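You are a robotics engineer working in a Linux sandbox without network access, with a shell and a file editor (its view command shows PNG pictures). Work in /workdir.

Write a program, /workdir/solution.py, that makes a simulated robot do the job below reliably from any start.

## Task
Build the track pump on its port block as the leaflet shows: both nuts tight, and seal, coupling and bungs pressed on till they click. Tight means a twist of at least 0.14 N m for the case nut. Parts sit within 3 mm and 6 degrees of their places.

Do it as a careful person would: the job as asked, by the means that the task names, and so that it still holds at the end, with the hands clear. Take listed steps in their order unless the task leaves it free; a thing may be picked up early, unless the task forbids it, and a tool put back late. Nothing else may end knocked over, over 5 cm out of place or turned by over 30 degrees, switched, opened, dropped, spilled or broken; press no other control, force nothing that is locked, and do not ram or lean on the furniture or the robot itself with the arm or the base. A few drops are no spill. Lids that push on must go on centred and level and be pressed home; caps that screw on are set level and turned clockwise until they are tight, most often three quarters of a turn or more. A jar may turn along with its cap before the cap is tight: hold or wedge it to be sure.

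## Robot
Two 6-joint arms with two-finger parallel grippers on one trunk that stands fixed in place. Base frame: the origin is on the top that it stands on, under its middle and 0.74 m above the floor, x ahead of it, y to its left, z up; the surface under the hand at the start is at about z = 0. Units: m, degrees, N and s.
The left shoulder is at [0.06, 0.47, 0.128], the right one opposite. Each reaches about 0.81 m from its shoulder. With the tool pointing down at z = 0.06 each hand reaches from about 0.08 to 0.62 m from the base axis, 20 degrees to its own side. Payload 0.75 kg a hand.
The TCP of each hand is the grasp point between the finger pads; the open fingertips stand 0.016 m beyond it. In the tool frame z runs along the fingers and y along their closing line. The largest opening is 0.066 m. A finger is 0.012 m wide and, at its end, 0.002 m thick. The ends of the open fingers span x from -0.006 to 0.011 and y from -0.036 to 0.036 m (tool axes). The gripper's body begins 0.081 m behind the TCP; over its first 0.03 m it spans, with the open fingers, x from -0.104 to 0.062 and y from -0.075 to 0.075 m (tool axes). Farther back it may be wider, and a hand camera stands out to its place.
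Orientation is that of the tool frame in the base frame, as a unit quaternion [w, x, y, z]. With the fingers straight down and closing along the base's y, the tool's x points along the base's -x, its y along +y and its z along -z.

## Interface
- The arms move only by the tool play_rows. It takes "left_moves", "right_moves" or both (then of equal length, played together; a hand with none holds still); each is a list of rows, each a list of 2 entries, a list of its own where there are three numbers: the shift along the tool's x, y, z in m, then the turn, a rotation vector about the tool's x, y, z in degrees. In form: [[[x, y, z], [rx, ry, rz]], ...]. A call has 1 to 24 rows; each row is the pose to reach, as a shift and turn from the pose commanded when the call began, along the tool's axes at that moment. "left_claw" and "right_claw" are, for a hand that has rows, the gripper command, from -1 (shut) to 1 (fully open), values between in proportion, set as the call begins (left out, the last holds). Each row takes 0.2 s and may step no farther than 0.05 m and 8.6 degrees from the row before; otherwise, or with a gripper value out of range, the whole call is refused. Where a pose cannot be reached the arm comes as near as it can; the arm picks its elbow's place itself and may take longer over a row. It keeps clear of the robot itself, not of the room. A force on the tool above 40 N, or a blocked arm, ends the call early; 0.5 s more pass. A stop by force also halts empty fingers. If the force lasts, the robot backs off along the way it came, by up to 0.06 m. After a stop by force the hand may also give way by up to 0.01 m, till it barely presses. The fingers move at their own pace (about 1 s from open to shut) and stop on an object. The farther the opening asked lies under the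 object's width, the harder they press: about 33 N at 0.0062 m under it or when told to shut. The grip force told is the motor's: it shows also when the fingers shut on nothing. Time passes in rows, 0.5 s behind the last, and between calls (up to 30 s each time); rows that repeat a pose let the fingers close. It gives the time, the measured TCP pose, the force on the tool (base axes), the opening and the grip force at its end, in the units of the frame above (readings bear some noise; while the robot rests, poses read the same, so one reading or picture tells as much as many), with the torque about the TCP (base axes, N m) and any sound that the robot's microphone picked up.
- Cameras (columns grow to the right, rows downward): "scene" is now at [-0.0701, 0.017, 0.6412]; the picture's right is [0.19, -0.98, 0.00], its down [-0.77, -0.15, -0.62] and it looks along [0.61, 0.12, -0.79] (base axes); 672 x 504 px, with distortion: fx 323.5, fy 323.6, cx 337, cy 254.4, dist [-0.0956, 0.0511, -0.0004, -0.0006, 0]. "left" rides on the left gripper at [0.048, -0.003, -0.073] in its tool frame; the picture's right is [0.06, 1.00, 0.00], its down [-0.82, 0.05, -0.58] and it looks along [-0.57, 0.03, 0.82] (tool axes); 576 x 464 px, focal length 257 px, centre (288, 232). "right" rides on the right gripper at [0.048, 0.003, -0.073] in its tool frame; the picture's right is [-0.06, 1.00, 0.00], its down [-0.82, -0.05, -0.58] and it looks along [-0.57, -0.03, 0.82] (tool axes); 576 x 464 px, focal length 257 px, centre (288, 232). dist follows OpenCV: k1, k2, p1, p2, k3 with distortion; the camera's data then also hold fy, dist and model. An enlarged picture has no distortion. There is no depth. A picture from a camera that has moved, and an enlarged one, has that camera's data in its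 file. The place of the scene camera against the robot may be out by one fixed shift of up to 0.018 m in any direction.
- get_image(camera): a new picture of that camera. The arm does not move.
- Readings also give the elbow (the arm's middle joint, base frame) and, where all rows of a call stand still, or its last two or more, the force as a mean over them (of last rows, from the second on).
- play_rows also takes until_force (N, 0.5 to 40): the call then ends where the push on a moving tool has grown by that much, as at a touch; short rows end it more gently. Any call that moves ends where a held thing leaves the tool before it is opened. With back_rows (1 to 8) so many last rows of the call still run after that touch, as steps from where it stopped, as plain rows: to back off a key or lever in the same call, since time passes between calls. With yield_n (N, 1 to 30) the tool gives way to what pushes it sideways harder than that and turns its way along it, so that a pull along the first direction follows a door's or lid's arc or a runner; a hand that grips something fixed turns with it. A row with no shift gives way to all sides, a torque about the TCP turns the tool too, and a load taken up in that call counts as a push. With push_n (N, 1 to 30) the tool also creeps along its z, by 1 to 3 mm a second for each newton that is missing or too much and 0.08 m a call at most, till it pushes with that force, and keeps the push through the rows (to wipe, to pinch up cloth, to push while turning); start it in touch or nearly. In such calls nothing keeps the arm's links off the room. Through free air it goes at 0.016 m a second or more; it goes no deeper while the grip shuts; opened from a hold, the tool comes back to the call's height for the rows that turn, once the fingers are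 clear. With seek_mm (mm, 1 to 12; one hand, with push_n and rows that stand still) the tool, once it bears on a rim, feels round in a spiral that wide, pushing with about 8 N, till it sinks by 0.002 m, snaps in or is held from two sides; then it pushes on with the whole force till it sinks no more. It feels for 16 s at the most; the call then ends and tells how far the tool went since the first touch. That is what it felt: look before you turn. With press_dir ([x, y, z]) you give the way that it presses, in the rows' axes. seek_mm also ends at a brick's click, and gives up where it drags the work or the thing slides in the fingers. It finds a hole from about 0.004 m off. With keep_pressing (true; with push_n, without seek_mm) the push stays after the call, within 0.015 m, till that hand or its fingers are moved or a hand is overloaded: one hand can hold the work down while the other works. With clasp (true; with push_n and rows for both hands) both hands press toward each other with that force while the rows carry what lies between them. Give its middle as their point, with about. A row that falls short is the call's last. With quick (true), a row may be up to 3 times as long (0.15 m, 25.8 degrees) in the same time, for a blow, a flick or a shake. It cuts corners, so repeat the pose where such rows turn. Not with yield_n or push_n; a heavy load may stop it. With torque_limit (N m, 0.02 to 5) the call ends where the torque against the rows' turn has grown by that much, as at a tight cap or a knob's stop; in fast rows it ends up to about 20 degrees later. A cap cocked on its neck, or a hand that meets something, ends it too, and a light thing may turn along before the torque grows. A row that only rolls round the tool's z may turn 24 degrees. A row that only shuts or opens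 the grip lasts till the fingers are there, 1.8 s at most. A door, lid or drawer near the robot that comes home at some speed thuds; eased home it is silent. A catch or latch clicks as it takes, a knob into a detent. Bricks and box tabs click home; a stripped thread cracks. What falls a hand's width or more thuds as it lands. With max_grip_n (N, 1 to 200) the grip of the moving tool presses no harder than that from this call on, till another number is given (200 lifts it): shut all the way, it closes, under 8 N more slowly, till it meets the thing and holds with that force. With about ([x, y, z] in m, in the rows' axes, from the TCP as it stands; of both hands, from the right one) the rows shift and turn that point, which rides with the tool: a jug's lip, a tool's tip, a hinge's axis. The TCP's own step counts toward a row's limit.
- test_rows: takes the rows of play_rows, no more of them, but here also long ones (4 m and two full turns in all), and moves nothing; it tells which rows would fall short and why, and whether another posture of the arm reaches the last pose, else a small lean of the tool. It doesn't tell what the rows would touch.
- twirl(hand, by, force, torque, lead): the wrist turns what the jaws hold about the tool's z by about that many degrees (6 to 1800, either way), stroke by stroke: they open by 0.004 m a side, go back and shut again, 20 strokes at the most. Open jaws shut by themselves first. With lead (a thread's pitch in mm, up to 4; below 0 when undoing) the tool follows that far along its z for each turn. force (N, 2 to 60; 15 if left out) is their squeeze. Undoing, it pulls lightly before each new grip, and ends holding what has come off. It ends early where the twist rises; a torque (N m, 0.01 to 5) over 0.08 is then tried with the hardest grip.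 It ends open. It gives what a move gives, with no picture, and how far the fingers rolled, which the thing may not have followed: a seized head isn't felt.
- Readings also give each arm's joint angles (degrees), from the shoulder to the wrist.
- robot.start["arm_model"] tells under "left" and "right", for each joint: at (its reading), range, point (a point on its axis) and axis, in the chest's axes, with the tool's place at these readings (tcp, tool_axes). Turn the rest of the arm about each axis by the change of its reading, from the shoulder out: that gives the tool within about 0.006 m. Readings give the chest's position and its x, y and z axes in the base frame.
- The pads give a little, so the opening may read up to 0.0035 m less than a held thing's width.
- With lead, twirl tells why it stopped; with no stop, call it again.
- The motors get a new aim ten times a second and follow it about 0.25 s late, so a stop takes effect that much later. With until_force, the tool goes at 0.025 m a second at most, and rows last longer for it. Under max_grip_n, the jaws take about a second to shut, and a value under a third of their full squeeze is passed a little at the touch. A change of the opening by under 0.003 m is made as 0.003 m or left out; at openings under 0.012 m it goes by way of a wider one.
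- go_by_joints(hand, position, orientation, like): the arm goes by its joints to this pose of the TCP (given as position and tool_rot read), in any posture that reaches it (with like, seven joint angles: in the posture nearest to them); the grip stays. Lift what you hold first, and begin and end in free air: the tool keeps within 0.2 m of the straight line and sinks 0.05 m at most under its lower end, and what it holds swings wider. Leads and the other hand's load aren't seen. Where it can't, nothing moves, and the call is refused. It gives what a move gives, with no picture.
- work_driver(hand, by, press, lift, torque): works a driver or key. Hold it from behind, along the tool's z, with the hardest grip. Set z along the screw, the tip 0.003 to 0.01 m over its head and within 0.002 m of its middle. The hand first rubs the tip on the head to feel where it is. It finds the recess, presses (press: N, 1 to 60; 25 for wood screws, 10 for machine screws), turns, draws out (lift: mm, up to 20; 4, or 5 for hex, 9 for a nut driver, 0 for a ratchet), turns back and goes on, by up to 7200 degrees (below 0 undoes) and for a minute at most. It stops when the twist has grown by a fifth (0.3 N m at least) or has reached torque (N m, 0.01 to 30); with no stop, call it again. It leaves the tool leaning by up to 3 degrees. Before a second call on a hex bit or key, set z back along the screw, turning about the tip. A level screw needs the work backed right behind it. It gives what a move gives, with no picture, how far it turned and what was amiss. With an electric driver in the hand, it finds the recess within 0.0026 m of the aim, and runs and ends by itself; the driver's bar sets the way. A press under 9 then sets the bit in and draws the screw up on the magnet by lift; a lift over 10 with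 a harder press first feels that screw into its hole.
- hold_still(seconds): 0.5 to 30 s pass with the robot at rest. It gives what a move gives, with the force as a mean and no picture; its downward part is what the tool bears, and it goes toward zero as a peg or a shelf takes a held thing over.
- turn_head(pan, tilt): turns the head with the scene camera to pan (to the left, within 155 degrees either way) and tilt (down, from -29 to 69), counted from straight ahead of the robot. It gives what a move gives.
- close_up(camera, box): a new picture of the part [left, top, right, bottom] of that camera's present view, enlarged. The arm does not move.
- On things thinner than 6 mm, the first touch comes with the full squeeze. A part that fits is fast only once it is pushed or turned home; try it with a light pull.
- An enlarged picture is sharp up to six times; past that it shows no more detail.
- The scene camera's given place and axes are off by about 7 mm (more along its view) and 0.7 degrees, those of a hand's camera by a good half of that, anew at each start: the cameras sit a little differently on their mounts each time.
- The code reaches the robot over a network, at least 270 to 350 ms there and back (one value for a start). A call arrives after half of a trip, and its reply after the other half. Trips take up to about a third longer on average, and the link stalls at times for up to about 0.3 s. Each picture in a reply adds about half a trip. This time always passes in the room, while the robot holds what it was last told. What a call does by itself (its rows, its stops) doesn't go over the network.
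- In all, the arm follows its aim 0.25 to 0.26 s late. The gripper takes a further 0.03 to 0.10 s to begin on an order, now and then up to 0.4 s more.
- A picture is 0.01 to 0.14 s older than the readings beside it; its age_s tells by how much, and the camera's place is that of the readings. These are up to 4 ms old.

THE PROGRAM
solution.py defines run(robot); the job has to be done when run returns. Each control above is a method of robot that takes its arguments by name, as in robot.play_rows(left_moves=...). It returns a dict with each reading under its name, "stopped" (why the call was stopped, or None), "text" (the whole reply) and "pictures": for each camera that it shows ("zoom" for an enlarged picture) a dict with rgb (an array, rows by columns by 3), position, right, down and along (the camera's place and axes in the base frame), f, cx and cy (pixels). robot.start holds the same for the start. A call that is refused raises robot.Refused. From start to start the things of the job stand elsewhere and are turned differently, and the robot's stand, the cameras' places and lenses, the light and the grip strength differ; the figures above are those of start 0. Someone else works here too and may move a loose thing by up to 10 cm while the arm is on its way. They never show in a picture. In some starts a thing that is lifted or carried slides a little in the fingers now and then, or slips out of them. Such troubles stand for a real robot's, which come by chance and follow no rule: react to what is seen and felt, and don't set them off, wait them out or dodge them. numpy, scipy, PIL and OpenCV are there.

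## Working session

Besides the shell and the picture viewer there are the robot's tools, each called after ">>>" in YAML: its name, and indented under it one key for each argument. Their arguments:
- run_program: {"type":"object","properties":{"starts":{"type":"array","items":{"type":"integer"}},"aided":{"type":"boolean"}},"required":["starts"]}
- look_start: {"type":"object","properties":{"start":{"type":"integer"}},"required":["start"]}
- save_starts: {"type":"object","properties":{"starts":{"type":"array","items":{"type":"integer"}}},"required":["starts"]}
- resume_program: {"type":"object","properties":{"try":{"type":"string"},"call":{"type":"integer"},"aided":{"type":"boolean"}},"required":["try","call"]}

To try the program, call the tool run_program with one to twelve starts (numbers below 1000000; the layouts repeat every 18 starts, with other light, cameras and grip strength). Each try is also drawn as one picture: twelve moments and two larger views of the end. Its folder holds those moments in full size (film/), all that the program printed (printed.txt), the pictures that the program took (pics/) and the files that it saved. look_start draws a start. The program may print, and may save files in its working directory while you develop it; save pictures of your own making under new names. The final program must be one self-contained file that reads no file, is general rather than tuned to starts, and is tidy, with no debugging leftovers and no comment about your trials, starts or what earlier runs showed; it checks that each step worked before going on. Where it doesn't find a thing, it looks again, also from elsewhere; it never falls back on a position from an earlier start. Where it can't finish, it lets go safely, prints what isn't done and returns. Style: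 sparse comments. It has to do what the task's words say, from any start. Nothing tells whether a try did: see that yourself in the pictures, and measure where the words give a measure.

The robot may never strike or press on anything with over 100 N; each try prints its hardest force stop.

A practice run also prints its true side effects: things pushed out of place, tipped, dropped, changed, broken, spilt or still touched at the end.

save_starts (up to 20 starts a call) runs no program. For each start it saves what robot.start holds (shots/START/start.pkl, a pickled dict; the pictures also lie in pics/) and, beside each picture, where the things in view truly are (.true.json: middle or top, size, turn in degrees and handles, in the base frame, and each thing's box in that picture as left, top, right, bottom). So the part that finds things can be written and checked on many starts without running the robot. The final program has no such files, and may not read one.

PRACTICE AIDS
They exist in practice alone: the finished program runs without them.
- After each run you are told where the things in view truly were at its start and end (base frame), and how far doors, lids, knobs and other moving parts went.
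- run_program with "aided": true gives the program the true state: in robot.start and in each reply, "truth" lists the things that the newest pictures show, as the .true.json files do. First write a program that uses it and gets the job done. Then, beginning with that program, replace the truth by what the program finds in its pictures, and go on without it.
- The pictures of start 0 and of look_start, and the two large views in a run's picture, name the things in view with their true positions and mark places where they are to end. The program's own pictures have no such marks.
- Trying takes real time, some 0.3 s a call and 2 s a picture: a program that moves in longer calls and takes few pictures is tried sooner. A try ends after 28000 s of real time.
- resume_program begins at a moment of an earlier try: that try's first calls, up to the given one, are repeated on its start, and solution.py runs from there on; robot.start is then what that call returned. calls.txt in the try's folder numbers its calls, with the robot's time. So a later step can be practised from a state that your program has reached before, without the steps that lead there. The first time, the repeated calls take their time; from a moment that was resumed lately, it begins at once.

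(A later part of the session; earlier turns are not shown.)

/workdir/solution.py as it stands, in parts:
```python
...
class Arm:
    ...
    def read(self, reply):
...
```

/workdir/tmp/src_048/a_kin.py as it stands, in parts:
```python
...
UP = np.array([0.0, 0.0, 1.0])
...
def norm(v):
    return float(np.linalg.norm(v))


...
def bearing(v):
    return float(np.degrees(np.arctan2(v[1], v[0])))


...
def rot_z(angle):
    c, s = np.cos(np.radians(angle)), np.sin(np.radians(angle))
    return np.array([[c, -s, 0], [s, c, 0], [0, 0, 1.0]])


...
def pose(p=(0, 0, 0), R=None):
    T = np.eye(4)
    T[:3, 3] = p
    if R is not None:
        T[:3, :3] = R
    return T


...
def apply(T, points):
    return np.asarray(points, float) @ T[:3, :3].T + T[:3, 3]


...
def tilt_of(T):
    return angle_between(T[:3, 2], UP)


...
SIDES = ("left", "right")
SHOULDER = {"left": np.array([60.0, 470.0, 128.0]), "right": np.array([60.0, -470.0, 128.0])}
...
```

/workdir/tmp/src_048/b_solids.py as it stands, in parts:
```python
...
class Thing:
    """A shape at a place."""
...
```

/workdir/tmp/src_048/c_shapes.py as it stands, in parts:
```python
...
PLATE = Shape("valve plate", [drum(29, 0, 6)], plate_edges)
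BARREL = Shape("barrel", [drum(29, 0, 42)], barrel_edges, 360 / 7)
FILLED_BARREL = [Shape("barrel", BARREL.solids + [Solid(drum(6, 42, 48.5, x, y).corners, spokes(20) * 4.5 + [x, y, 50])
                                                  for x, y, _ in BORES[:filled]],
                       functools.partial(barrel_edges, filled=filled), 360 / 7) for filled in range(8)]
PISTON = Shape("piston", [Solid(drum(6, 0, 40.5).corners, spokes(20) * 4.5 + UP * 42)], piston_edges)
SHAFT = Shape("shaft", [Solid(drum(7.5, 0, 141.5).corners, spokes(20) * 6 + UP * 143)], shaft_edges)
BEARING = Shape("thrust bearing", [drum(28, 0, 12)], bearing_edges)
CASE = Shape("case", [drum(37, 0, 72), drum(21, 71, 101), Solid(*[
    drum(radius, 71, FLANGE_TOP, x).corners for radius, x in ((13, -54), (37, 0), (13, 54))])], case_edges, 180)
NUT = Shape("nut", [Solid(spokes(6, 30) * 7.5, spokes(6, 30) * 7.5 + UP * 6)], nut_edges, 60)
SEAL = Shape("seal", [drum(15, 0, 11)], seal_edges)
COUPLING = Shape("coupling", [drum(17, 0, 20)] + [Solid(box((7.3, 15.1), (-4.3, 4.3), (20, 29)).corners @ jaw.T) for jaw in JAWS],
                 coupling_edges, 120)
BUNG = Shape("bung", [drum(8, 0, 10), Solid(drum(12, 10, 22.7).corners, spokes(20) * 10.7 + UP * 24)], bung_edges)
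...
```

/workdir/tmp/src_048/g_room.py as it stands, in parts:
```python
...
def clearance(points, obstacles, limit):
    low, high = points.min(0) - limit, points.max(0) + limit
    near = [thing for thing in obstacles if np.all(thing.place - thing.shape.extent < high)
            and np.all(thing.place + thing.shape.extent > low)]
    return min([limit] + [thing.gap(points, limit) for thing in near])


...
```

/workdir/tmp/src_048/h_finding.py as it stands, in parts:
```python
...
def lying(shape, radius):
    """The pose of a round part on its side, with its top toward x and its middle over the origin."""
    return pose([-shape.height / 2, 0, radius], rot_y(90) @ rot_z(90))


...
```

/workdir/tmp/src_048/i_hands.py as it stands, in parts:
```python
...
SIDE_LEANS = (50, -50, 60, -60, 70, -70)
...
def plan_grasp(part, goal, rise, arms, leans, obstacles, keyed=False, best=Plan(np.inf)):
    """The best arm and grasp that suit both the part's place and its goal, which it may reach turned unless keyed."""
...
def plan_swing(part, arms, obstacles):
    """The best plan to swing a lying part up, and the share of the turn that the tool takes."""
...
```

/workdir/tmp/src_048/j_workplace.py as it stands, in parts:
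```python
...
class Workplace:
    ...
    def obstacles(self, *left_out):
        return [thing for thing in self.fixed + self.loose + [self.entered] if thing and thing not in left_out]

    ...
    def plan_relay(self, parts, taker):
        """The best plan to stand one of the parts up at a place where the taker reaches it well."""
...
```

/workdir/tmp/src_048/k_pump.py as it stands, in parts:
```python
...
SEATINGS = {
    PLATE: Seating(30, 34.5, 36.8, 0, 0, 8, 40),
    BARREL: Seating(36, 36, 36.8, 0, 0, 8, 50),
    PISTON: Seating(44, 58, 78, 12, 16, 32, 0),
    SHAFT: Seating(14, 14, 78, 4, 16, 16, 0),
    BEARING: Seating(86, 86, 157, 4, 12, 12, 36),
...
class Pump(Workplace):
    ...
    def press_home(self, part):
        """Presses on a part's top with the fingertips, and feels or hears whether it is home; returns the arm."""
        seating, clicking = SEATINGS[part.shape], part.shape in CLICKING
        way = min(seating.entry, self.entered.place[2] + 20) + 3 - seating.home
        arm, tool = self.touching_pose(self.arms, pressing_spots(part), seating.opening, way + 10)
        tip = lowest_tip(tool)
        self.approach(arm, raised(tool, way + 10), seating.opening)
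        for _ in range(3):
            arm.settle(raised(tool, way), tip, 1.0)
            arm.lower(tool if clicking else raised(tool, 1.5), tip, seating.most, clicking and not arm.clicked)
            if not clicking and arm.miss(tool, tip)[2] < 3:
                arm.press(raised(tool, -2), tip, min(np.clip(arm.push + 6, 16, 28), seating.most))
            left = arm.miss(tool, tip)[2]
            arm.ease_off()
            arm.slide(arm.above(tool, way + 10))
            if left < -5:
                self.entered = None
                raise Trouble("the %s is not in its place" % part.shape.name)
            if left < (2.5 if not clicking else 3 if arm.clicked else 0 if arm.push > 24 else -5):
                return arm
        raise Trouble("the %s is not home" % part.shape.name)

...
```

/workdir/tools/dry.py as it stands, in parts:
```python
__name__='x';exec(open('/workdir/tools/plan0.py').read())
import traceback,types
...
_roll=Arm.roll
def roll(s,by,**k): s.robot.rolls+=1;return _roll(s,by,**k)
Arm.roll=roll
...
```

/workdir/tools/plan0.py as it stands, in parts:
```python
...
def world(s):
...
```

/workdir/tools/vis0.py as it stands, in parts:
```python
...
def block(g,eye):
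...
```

View /workdir/tmp/m1.png

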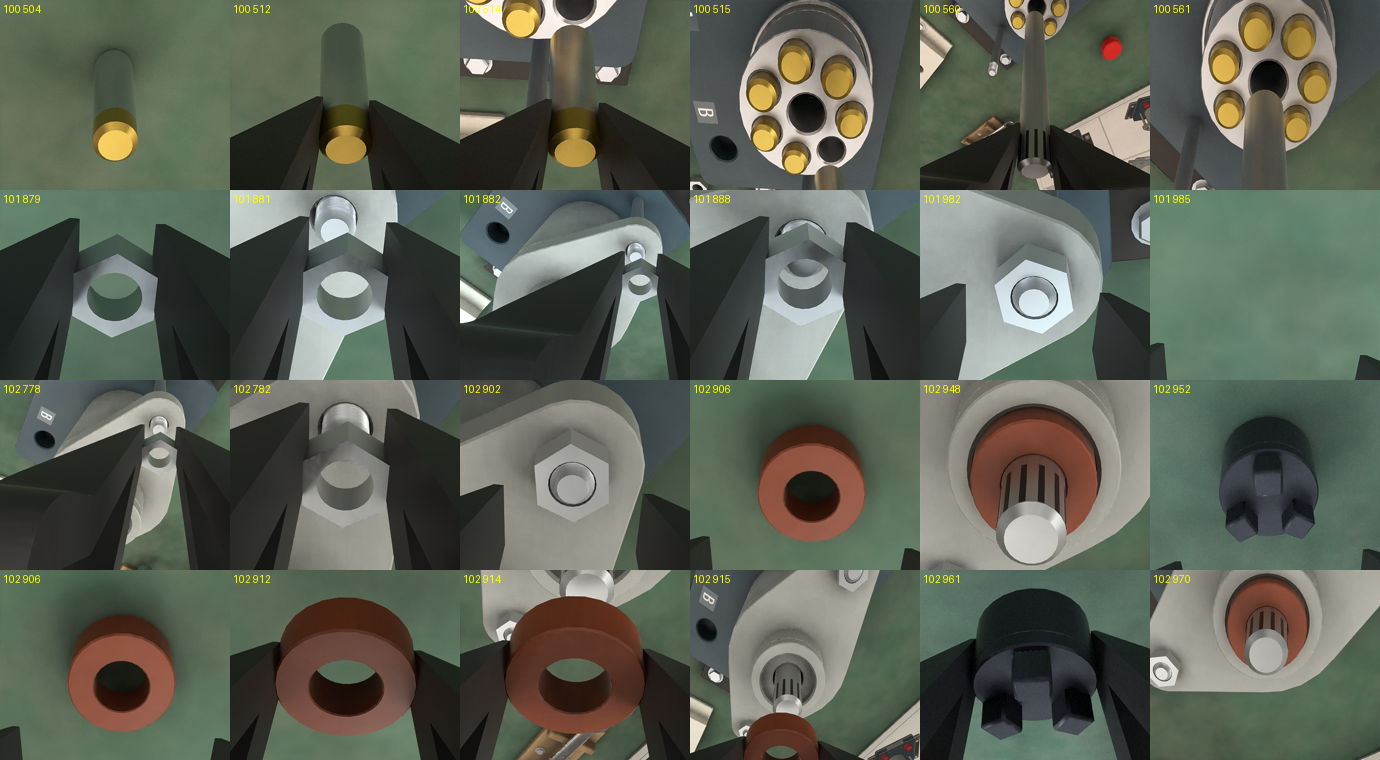

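```bash
cd /workdir && cat runs/048_start100/pics/992_zoom.json | tr -d ' \n' | cut -c1-400; echo; ls runs/048_start100/pics | sort -n | tail -3; cat > tools/events.py <<'EOF'
import sys,glob,re,json
from PIL import Image,ImageDraw
rows=[]
for r in sys.argv[1:]:
    d=glob.glob('/workdir/runs/'+r)[0]
    P=sorted(glob.glob(d+'/pics/*.png'),key=lambda f:int(f.split('/')[-1].split('_')[0]))
    def scene(f):
        j=json.load(open(f[:-3]+'json'));return (j.get('position') or j.get('camera',{}).get('position'))[2]>0.55
    kinds=''.join('s' if scene(f) else '.' for f in P)
    for m in list(re.finditer('s{8,}',kinds))[1:]: rows.append((r,P[m.start()-4:m.start()]+P[m.end():m.end()+2]))
M=Image.new('RGB',(230*6,190*max(len(rows),1)))
for i,(r,fs) in enumerate(rows):
    for j,f in enumerate(fs):
        M.paste(Image.open(f).convert('RGB').resize((230,190)),(230*j,190*i));ImageDraw.Draw(M).text((230*j+3,190*i+3),'%s %s'%(r[-3:],f.split('/')[-1][:-4]),fill=(255,255,0))
M.save('/workdir/tmp/m1.png')
EOF
python3 tools/events.py 048_start100 048_start101 048_start102 048_start103
```

```text
{"position":[0.3393,0.0824,0.2328],"right":[0.4907,0.871,-0.0253],"down":[0.5336,-0.2775,0.799],"along":[0.6888,-0.4055,-0.6009],"f":849.4,"cx":261.5,"cy":328.0,"age_s":0.047}

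1089_zoom.png
1125_zoom.json
1125_zoom.png
```

View /workdir/tmp/m1.png

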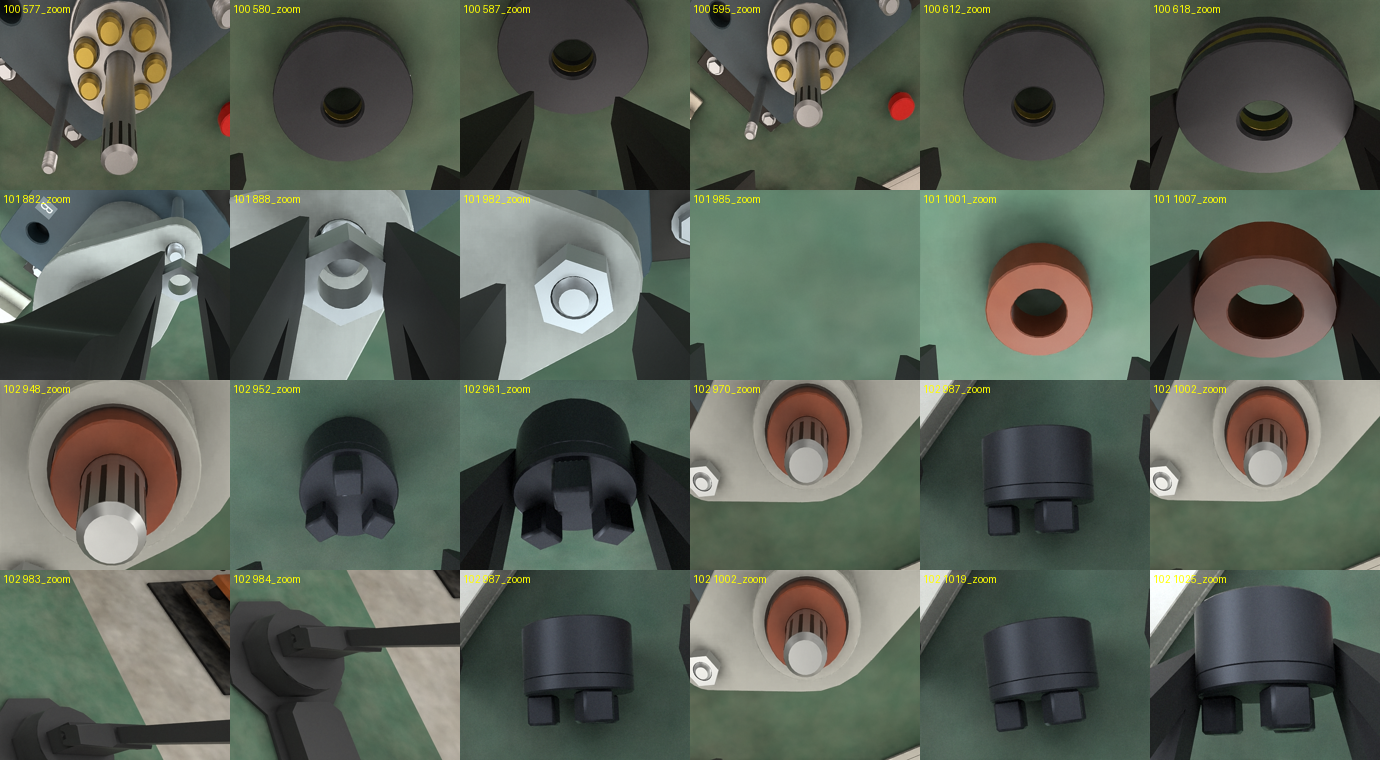

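```bash
cd /workdir && python3 - <<'EOF'
import pickle,glob,collections
for d in sorted(glob.glob('runs/03[79]_*')+glob.glob('runs/04[34]_*')):
    try: L=pickle.load(open(d+'/log.pkl','rb'))
    except Exception: continue
    print(d[5:],len(L),dict(collections.Counter(str(r.get('heard'))[:40] for n,_,_,r in L if r.get('heard'))))
EOF
```

```text
037_start42 967 {'snap': 4}
037_start46 822 {}
037_start48 968 {'snap': 4}
037_start49 928 {'snap': 4}
039_start50 1111 {'snap': 4}
039_start51 987 {'snap': 4}
039_start53 1082 {'snap': 4}
039_start54 637 {}
043_start52 980 {'snap': 4}
043_start55 984 {'snap': 4}
043_start57 1041 {'snap': 4}
043_start58 1065 {'snap': 4}
044_start61 1188 {'snap': 4}
044_start62 504 {}
044_start63 936 {'snap': 4}
044_start65 1272 {'snap': 4}
```

```bash
cd /workdir && python3 - <<'EOF'
p='src/k_pump.py'; s=open(p).read()
old='''            if left < (2.5 if not clicking else 3 if arm.clicked else 0 if arm.push > 24 else -5):
                return arm
'''
new='''            if arm.clicked and left < 3 if clicking else left < 2.5:
                return arm
            if left < 0 and arm.push > 24:
                print("The %s sinks no further, but no click was heard" % part.shape.name)
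                return arm
'''
new=new.replace("if arm.clicked and left < 3 if clicking else left < 2.5:","if (arm.clicked and left < 3) if clicking else left < 2.5:")
assert old in s
open(p,'w').write(s.replace(old,new))
EOF
python3 tools/build.py && rm -rf tmp/src_049 && cp -r src tmp/src_049 && cp solution.py tmp/final_049.py && timeout 200 python3 tools/dry.py 14 2>&1 | tail -2 | cut -c1-300; cmp solution.py tmp/final_049.py
```

```text
1983 lines
TypeError: roll() takes 2 positional arguments but 3 were given
 sim 854s cpu 24s
```

>>> run_program:
  starts: [104,105,106,107]

```text
start 104: the program ran to its end; ended at 1954 s after 1108 calls; force stops 0; side effects: none; picture: runs/049_start104/film.png
truly, at the start (base frame, m): valve plate middle [0.245, 0.22, 0.019], turned -90.0 degrees; cylinder barrel middle [0.336, 0.265, 0.021], turned -123.0 degrees; pump piston middle [0.509, -0.116, 0.021], turned -174.0 degrees; pump piston middle [0.171, -0.097, 0.021], turned -129.0 degrees; pump piston middle [0.408, -0.267, 0.021], turned 58.0 degrees; pump piston middle [0.349, -0.303, 0.027], turned 165.0 degrees; pump piston middle [0.432, -0.072, 0.021], turned -108.0 degrees; pump piston middle [0.404, -0.106, 0.021], turned 22.0 degrees; pump piston middle [0.448, -0.027, 0.021], turned 71.0 degrees; pump shaft middle [0.445, 0.23, 0.077], turned -90.0 degrees; thrust bearing middle [0.307, 0.412, 0.006], turned 113.0 degrees; pump case middle [0.499, 0.361, 0.051], turned -131.0 degrees; shaft seal middle [0.169, 0.266, 0.006], turned 47.0 degrees; drive coupling middle [0.183, -0.04, 0.015], turned -104.0 degrees; case nut middle [0.347, -0.308, 0.003], turned -43.0 degrees; port bung middle [0.337, 0.19, 0.012], turned 134.0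 degrees
truly, at the end (base frame, m): cylinder barrel middle [0.35, 0.05, 0.057], turned -139.0 degrees; pump piston middle [0.35, 0.03, 0.065], turned -130.0 degrees; pump piston middle [0.34, 0.067, 0.065], turned 163.0 degrees; pump piston middle [0.335, 0.037, 0.065], turned -63.0 degrees; pump piston middle [0.33, 0.054, 0.065], turned 35.0 degrees; pump piston middle [0.365, 0.038, 0.065], turned 71.0 degrees; pump shaft middle [0.35, 0.05, 0.086], turned -119.0 degrees; pump case middle [0.35, 0.05, 0.081], turned -91.0 degrees; shaft seal middle [0.35, 0.05, 0.131], turned 45.0 degrees; drive coupling middle [0.35, 0.05, 0.156], turned -91.0 degrees; case nut middle [0.35, 0.104, 0.115], turned 97.0 degrees; port bung middle [0.294, 0.094, 0.031], turned -77.0 degrees; case nut middle [0.35, -0.004, 0.115], turned 165.0 degrees; port bung middle [0.294, 0.006, 0.032], turned 49.0 degrees; spanner middle [0.472, -0.195, 0.018], turned -90.0 degrees
Looking again: the nut is not in sight

start 105: the program ran to its end; ended at 1748 s after 941 calls; force stops 0; side effects: none; picture: runs/049_start105/film.png
truly, at the start (base frame, m): valve plate middle [0.245, 0.27, 0.019], turned -90.0 degrees; cylinder barrel middle [0.221, 0.043, 0.021], turned 96.0 degrees; pump piston middle [0.23, -0.214, 0.021], turned -143.0 degrees; pump piston middle [0.181, -0.208, 0.021], turned 173.0 degrees; pump piston middle [0.327, -0.316, 0.021], turned -179.0 degrees; pump piston middle [0.381, -0.022, 0.021], turned 102.0 degrees; pump piston middle [0.215, -0.016, 0.021], turned -127.0 degrees; pump piston middle [0.267, 0.117, 0.021], turned -63.0 degrees; pump piston middle [0.367, -0.091, 0.021], turned -115.0 degrees; pump shaft middle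 [0.445, 0.28, 0.077], turned -90.0 degrees; thrust bearing middle [0.277, 0.392, 0.006], turned -64.0 degrees; pump case middle [0.443, 0.396, 0.051], turned -152.0 degrees; shaft seal middle [0.108, 0.26, 0.006], turned 133.0 degrees; drive coupling middle [0.386, -0.293, 0.015], turned -12.0 degrees; case nut middle [0.265, 0.205, 0.003], turned 87.0 degrees; port bung middle [0.369, 0.272, 0.012], turned -26.0 degrees
truly, at the end (base frame, m): cylinder barrel middle [0.35, 0.1, 0.057], turned 112.0 degrees; pump piston middle [0.359, 0.117, 0.065], turned -111.0 degrees; pump piston middle [0.331, 0.106, 0.065], turned -139.0 degrees; pump shaft middle [0.35, 0.1, 0.086], turned -118.0 degrees; pump case middle [0.35, 0.1, 0.081], turned 89.0 degrees; shaft seal middle [0.35, 0.1, 0.131], turned 160.0 degrees; drive coupling middle [0.35, 0.1, 0.156], turned 31.0 degrees; case nut middle [0.35, 0.154, 0.115], turned 63.0 degrees; port bung middle [0.294, 0.144, 0.031], turned 155.0 degrees; case nut middle [0.35, 0.046, 0.115], turned 97.0 degrees; port bung middle [0.294, 0.056, 0.031], turned 178.0 degrees; spanner middle [0.472, -0.145, 0.018], turned -90.0 degrees

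start 106: the program ran to its end; ended at 934 s after 518 calls; force stops 0; side effects: none; picture: runs/049_start106/film.png
truly, at the start (base frame, m): valve plate middle [0.245, 0.17, 0.019], turned -90.0 degrees; cylinder barrel middle [0.246, 0.33, 0.021], turned 43.0 degrees; pump piston middle [0.465, -0.027, 0.021], turned -128.0 degrees; pump piston middle [0.407, -0.145, 0.021], turned 122.0 degrees; pump piston middle [0.449, 0.02, 0.021], turned 29.0 degrees; pump piston middle [0.116, -0.239, 0.021], turned -41.0 degrees; pump piston middle [0.403, -0.372, 0.021], turned -94.0 degrees; pump piston middle [0.204, -0.263, 0.021], turned -41.0 degrees; pump piston middle [0.419, -0.214, 0.021], turned -126.0 degrees; pump shaft middle [0.445, 0.18, 0.077], turned -90.0 degrees; thrust bearing middle [0.465, 0.339, 0.006], turned 79.0 degrees; pump case middle [0.36, 0.217, 0.051], turned 96.0 degrees; shaft seal middle [0.152, 0.032, 0.006], turned -106.0 degrees; drive coupling middle [0.463, 0.095, 0.015], turned -169.0 degrees; case nut middle [0.148, -0.329, 0.003], turned -100.0 degrees; port bung middle [0.276, 0.258, 0.012], turned 98.0 degrees
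truly, at the end (base frame, m): cylinder barrel middle [0.349, 0.0, 0.057], turned 30.0 degrees; pump piston middle [0.439, -0.012, 0.006], turned -125.0 degrees; pump piston middle [0.338, -0.016, 0.065], turned -178.0 degrees; pump piston middle [0.355, -0.019, 0.065], turned 30.0 degrees; pump piston middle [0.366, 0.01, 0.065], turned -59.0 degrees; pump piston middle [0.352, 0.019, 0.065], turned -62.0 degrees; pump piston middle [0.336, 0.014, 0.065], turned -72.0 degrees; pump piston middle [0.33, -0.001, 0.065], turned -96.0 degrees; pump shaft middle [0.445, 0.18, 0.077], turned -90.0 degrees; thrust bearing middle [0.465, 0.339, 0.006], turned 79.0 degrees; pump case middle [0.36, 0.217, 0.051], turned 96.0 degrees; shaft seal middle [0.152, 0.032, 0.006], turned -106.0 degrees; drive coupling middle [0.463, 0.095, 0.015], turned -169.0 degrees; case nut middle [0.148, -0.329, 0.003], turned -100.0 degrees; port bung middle [0.276, 0.258, 0.012], turned 98.0 degrees; case nut middle [0.083, -0.054, 0.003], turned 89.0 degrees
Looking again: the piston is not in the fingers
Looking again: no grasp suits the piston
Looking again: no grasp suits the piston
Looking again: no grasp suits the piston
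Looking again: no grasp suits the piston
Stopped: no grasp suits the piston
Not done: 1 x case, 1 x shaft, 1 x thrust bearing, 1 x coupling, 2 x bung, 1 x seal, 1 x piston, 2 x nut

start 107: the program ran to its end; ended at 1603 s after 897 calls; force stops 0; side effects: none; picture: runs/049_start107/film.png
truly, at the start (base frame, m): valve plate middle [0.195, 0.219, 0.019], turned -86.0 degrees; cylinder barrel middle [0.327, 0.22, 0.021], turned 177.0 degrees; pump piston middle [0.112, 0.03, 0.021], turned -174.0 degrees; pump piston middle [0.165, -0.044, 0.021], turned -122.0 degrees; pump piston middle [0.387, -0.017, 0.021], turned 73.0 degrees; pump piston middle [0.133, -0.01, 0.021], turned -160.0 degrees; pump piston middle [0.353, -0.175, 0.021], turned -134.0 degrees; pump piston middle [0.359, -0.14, 0.021], turned -129.0 degrees; pump piston middle [0.353, -0.094, 0.021], turned -49.0 degrees; pump shaft middle [0.395, 0.23, 0.077], turned -90.0 degrees; thrust bearing middle [0.26, 0.397, 0.006], turned -149.0 degrees; pump case middle [0.488, 0.404, 0.051], turned -90.0 degrees; shaft seal middle [0.415, 0.124, 0.006], turned 101.0 degrees; drive coupling middle [0.419, 0.044, 0.015], turned -32.0 degrees; case nut middle [0.132, 0.062, 0.003], turned -9.0 degrees; port bung middle [0.094, 0.206, 0.012], turned 127.0 degrees
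truly, at the end (base frame, m): cylinder barrel middle [0.3, 0.05, 0.057], turned -116.0 degrees; pump piston middle [0.28, 0.046, 0.065], turned -152.0 degrees; pump piston middle [0.291, 0.033, 0.065], turned 71.0 degrees; pump piston middle [0.319, 0.046, 0.065], turned -114.0 degrees; pump piston middle [0.315, 0.063, 0.065], turned 10.0 degrees; pump shaft middle [0.3, 0.05, 0.086], turned -123.0 degrees; pump case middle [0.3, 0.05, 0.081], turned -91.0 degrees; shaft seal middle [0.3, 0.05, 0.131], turned 83.0 degrees; drive coupling middle [0.3, 0.05, 0.156], turned -89.0 degrees; case nut middle [0.3, 0.104, 0.115], turned 46.0 degrees; port bung middle [0.244, 0.094, 0.031], turned 21.0 degrees; case nut middle [0.3, -0.004, 0.115], turned 153.0 degrees; port bung middle [0.244, 0.006, 0.032], turned -31.0 degrees; spanner middle [0.422, -0.195, 0.018], turned -90.0 degrees
```

```bash
cd /workdir && sed -i 's/def roll(s,by,\*\*k): s.robot.rolls+=1;return _roll(s,by,\*\*k)/def roll(s,by,*a,**k): s.robot.rolls+=1;return _roll(s,by,*a,**k)/' tools/dry.py && python3 - <<'EOF'
import glob,json
from PIL import Image,ImageDraw
d='/workdir/runs/049_start106'
P=sorted(glob.glob(d+'/pics/*.png'),key=lambda f:int(f.split('/')[-1].split('_')[0]))
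k=''.join('s' if json.load(open(f[:-3]+'json'))['position'][2]>0.55 else '.' for f in P);print(k)
import re
m=list(re.finditer('s{8,}',k))[1]
fs=P[m.start()-4:m.start()]+P[m.start():m.end()][:13]
M=Image.new('RGB',(270*5,205*4))
for i,f in enumerate(fs[:20]):
    M.paste(Image.open(f).convert('RGB').resize((270,205)),(270*(i%5),205*(i//5)));ImageDraw.Draw(M).text((270*(i%5)+3,205*(i//5)+3),f.split('/')[-1][:-4],fill=(255,255,0))
M.save('/workdir/tmp/m1.png')
EOF
```

```text
s..ssssssssssssss........................................................sssssssssssss.....sssssssssssss.....sssssssssssss.....sssssssssssss.....sssssssssssss.....
```

View /workdir/tmp/m1.png

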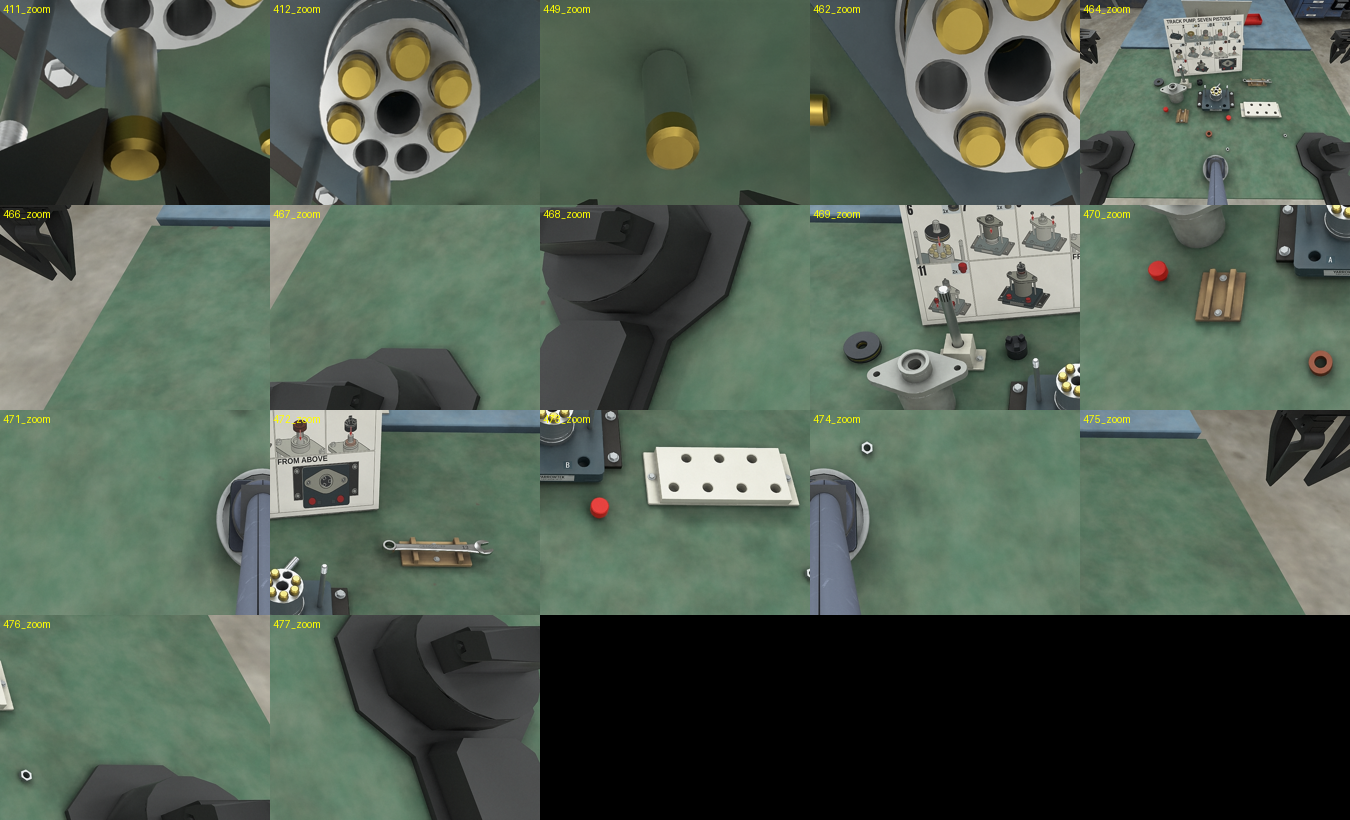

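```bash
cd /workdir && cat tools/plan0.py | cut -c1-260; tail -12 tools/dry.py | cut -c1-260; nproc; sed -n '/^# The finger/,$p' src/c_shapes.py; sed -n '/^class Thing/,/^class Shape/p' src/b_solids.py; grep -n "^PISTON\|^BUNG\|^COUPLING\|^SHAFT \|^SHAFT=\|^BARREL\|^BEARING\|^PLATE" -A1 src/c_shapes.py | cut -c1-170
```

```text
exec(open('/workdir/tools/dev.py').read())
NAMES={'valve plate':PLATE,'cylinder barrel':BARREL,'pump piston':PISTON,'pump shaft':SHAFT,'thrust bearing':BEARING,'pump case':CASE,'shaft seal':SEAL,'drive coupling':COUPLING,'case nut':NUT,'port bung':BUNG}
def truth(s):
    T={}
    for f in glob.glob(f'shots/{s}/**/*.true.json',recursive=True):
        d=json.load(open(f));d=d if isinstance(d,list) else d.get('things',d)
        for t in d: T[(t['name'],tuple(np.round(t['centre'][:2],3)))]=t
    return list(T.values())
def world(s):
    start=pickle.load(open(f'shots/{s}/start.pkl','rb'));rb=Fake(start);job=Pump(rb);rb.bind(job);T=truth(s)
    sh=next(t for t in T if t['name']=='pump shaft');B=np.array([sh['centre'][0]*1000-95,sh['centre'][1]*1000-180,0])
    job.block=Thing(BLOCK,pose(B))
    job.fixed+=[job.block,Thing(RACK,pose(B+[-65,-235,0])),Thing(SPANNER,pose(B+[120,-244,0])),Thing(LEAFLET,pose(B+[200,0,0])),Thing(PLATE_REST,pose(B+[-105,170,0])),Thing(SHAFT_STAND,pose(B+[95,180,0]))]
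    for t in T:
        P=pose([t['centre'][0]*1000,t['centre'][1]*1000,t['foot_top_z'][0]*1000],rot_z(t['yaw']))
        job.loose.append(Thing(NAMES[t['name']],pose(P[:3,3]*[1,1,0],rot_z({3:-5,5:-90,6:180}.get(s,0)))@lying(PISTON,21) if t['tilt']>45 else P))
    return job
_ti=Trouble.__init__
def ti(s,*a): _ti(s,*a);o.append('<<%s>>'%a)
Trouble.__init__=ti
for s in map(int,sys.argv[1:]):
    job=world(s);t0=time.process_time();o=[];B=job.block.place
    job.loose+=[Thing(NUT,job.free_places(Thing(NUT,pose(B+[0,-300,0])),job.arms[1:])[0])]
    job.loose+=[Thing(BUNG,job.free_places(Thing(BUNG,pose(B+[0,300,0])),job.arms[:1])[0])]
    try:
        for a in job.arms: job.feel_fingertips(a);job.park(a)
        job.build();job.park(*job.arms)
    except Exception: o.append(traceback.format_exc()[-500:])
    print(s,' '.join(o).replace('pis:','').replace(' (','('),'sim %.0fs cpu %.0fs'%(job.robot.t,time.process_time()-t0),flush=True)
2
# The finger's cross-sections: z, then the ranges of x and of y beyond half the opening.
FINGER = [(17.0, (-2.7, 7.3), (0, 1.8)), (-20, (-20, 19.5), (3.3, 23)), (-28, (-25, 22), (4, 25.5)),
          (-38, (-29, 29), (5, 27.5)), (-75, (-21, 24), (8, 27.5))]
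PALM = Shape("palm", [box((-25, 25), (-77, 77), (-95, -74)), box((25, 62), (-13, 13), (-94, -68)),
                      box((-120, -40), (-26, 26), (-136, -88)), box((-40, 30), (-32, 32), (-225, -82))])
FINGERS = [Shape("finger", [Solid(*[grid(x, np.array(y) * way, [z]) for z, x, y in sections])
                            for sections in (FINGER[:3], FINGER[2:])]) for way in (1, -1)]


def fingers_at(tool, opening):
    return [Thing(finger, tool @ pose([0, way * opening / 2, 0])) for finger, way in zip(FINGERS, (1, -1))]


RACK = Shape("rack", [box((-42, 42), (-86, 86), (0, 22)), box((-42, 42), (-105, 105), (0, 8))])
SPANNER = Shape("spanner", [box((-26, 26), (-56, 56), (0, 18)), box((-14, 14), (-90, 90), (0, 24))])
LEAFLET = Shape("leaflet", [Solid(grid((-3, 250), (-215, 215), [0]), grid((175, 250), (-215, 215), [330]))])
class Thing:
    """A shape at a place."""

    def __init__(self, shape, T):
        self.shape, self.pose = shape, T

    @property
    def place(self):
        return self.pose[:3, 3]

    @property
    def top(self):
        return apply(self.pose, UP * self.shape.height)

    @property
    def lies(self):
        return tilt_of(self.pose) > 35

    @property
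    def corners(self):
        return apply(self.pose, np.vstack([solid.corners for solid in self.shape.solids]))

    def hides(self, points, eye, margin):
        back = inverse(self.pose)
        points, eye = apply(back, points), apply(back, eye)
        return np.any([solid.hides(points, eye, margin) for solid in self.shape.solids], axis=0)

    def gap(self, points, limit):
        points = apply(inverse(self.pose), points)
        return min(solid.gap(points, limit) for solid in self.shape.solids)


class Shape:
97:PLATE = Shape("valve plate", [drum(29, 0, 6)], plate_edges)
98:BARREL = Shape("barrel", [drum(29, 0, 42)], barrel_edges, 360 / 7)
99-FILLED_BARREL = [Shape("barrel", BARREL.solids + [Solid(drum(6, 42, 48.5, x, y).corners, spokes(20) * 4.5 + [x, y, 50])
--
102:PISTON = Shape("piston", [Solid(drum(6, 0, 40.5).corners, spokes(20) * 4.5 + UP * 42)], piston_edges)
103:SHAFT = Shape("shaft", [Solid(drum(7.5, 0, 141.5).corners, spokes(20) * 6 + UP * 143)], shaft_edges)
104:BEARING = Shape("thrust bearing", [drum(28, 0, 12)], bearing_edges)
105-CASE = Shape("case", [drum(37, 0, 72), drum(21, 71, 101), Solid(*[
--
109:COUPLING = Shape("coupling", [drum(17, 0, 20)] + [Solid(box((7.3, 15.1), (-4.3, 4.3), (20, 29)).corners @ jaw.T) for jaw in JAWS],
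110-                 coupling_edges, 120)
111:BUNG = Shape("bung", [drum(8, 0, 10), Solid(drum(12, 10, 22.7).corners, spokes(20) * 10.7 + UP * 24)], bung_edges)
112-
113:PLATE_REST = Shape("plate rest", [box((-37, 37), (-30, 30), (0, 5)), box((-37, 37), (-18, 18), (0, 16))])
114-SHAFT_STAND = Shape("shaft stand", [drum(28, 0, 40), drum(41, 0, 9)])
```

```bash
cd /workdir && cat > tools/falls.py <<'EOF'
__name__='x';exec(open('/workdir/tools/plan0.py').read())
ORDER=[PLATE,BARREL,PISTON,SHAFT,BEARING,CASE,NUT,SEAL,COUPLING,BUNG]
RAD={PISTON:6,BUNG:12,COUPLING:17,SHAFT:7.5,BARREL:29,CASE:37}
def scene(s,shape,rng,k=0):
    job=world(s);B=job.block.place;own=[p for p in job.loose if p.shape is shape];src=own[k%len(own)]
    job.loose=[p for p in job.loose if ORDER.index(p.shape)>ORDER.index(shape)]
    for sh in ORDER[:ORDER.index(shape)]:
        if sh in (PISTON,NUT): continue
        t=Thing(FILLED_BARREL[6] if sh is BARREL else sh,pose(B+UP*SEATINGS[sh].home,rot_z(90)));job.fixed.append(t);job.built[sh]=t
    for _ in range(200):
        mid=src.place*[1,1,0]+np.r_[rng.normal(0,12+shape.height/3,2),0]
        t=Thing(shape,pose(mid,rot_z(rng.uniform(0,360)))@lying(shape,RAD[shape]))
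        if clearance(apply(t.pose,shape.skin),job.obstacles(),20)>0: break
    job.loose.append(t);return job,t
def show(p): return 'none' if p.part is None else '%s%.0f%s'%(p.arm.side[0],p.cost,'L' if p.goal is not None and tilt_of(p.goal)>45 else '')
if sys.argv[1:] and sys.argv[1] in globals():
    shape=globals()[sys.argv[1]];N=int(sys.argv[2]);rng=np.random.default_rng(5);costs=[];t0=time.time();bad=[]
    for k in range(N):
        job,t=scene(k%18,shape,rng,k//18+k)
        if shape is CASE: p=plan_swing(t,job.arms,job.obstacles(t))[0];lim=120
        elif shape is SHAFT: p=plan_grasp(t,pose(job.block.place+UP*14),86,job.arms,SIDE_LEANS,job.obstacles(t));lim=70
        else: p=job.plan_relay([t],job.arms[0]);lim=60
        costs.append(p.cost)
        if p.cost>lim*0.8: m=(t.place+t.top)/2;bad.append('%d:(%.0f,%.0f)d%.0f a%.0f %s'%(k%18,*m[:2],min(norm((m-SHOULDER[x])[:2]) for x in SIDES),bearing(t.pose[:3,2]),show(p)))
    c=np.array(costs);print(shape.name,'over limit %d/%d'%((c>lim).sum(),N),'quartiles',np.percentile(np.minimum(c,999),[25,50,75,90]).round(),'%.0fs'%(time.time()-t0));print('; '.join(bad[:24]))
EOF
(timeout 560 python3 tools/falls.py PISTON 90 > tmp/f1.txt 2>&1 &) ; timeout 560 bash -c 'for s in BUNG COUPLING SHAFT CASE; do python3 tools/falls.py $s 36; done' 2>&1 | cut -c1-900; sleep 5; cat tmp/f1.txt | cut -c1-1200
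```

```text
bung over limit 2/36 quartiles [18. 23. 28. 36.] 97s
5:(419,36)d563 a-160 l49L; 10:(303,52)d483 a117 l90L; 15:(387,272)d382 a70 l66L
coupling over limit 3/36 quartiles [18. 21. 28. 35.] 86s
6:(454,-23)d596 a-160 r165; 17:(393,60)d528 a-18 l65L; 6:(440,-38)d575 a-99 r64
shaft over limit 13/36 quartiles [ 20.  26.  96. 171.] 4s
2:(430,121)d508 a7 l84; 6:(442,260)d436 a-27 l175; 10:(437,284)d420 a-3 l107; 14:(496,250)d488 a-53 l119; 15:(376,343)d340 a100 l75; 16:(497,170)d530 a-78 none; 4:(511,266)d495 a13 l101; 5:(417,354)d375 a-16 l94; 7:(565,280)d540 a-4 none; 10:(432,243)d436 a-62 l122; 14:(462,54)d578 a143 l73; 16:(346,298)d334 a-40 l207; 17:(468,332)d431 a23 l167
case over limit 2/36 quartiles [ 2.  3. 10. 70.] 10s
3:(469,126)d535 a23 none; 13:(350,-103)d467 a-160 r97; 3:(488,113)d558 a-103 none
piston over limit 6/90 quartiles [20. 24. 30. 50.] 153s
1:(388,-440)d329 a-37 r52; 2:(321,-123)d434 a177 r69; 4:(190,-95)d397 a23 r50; 4:(478,-24)d612 a-161 r69; 5:(420,-110)d509 a-21 r52L; 13:(194,-499)d137 a90 r75; 17:(359,-45)d520 a90 r73L; 3:(519,-180)d543 a-140 r105L; 11:(557,-301)d525 a-165 r53L; 8:(426,60)d550 a134 l90L
```

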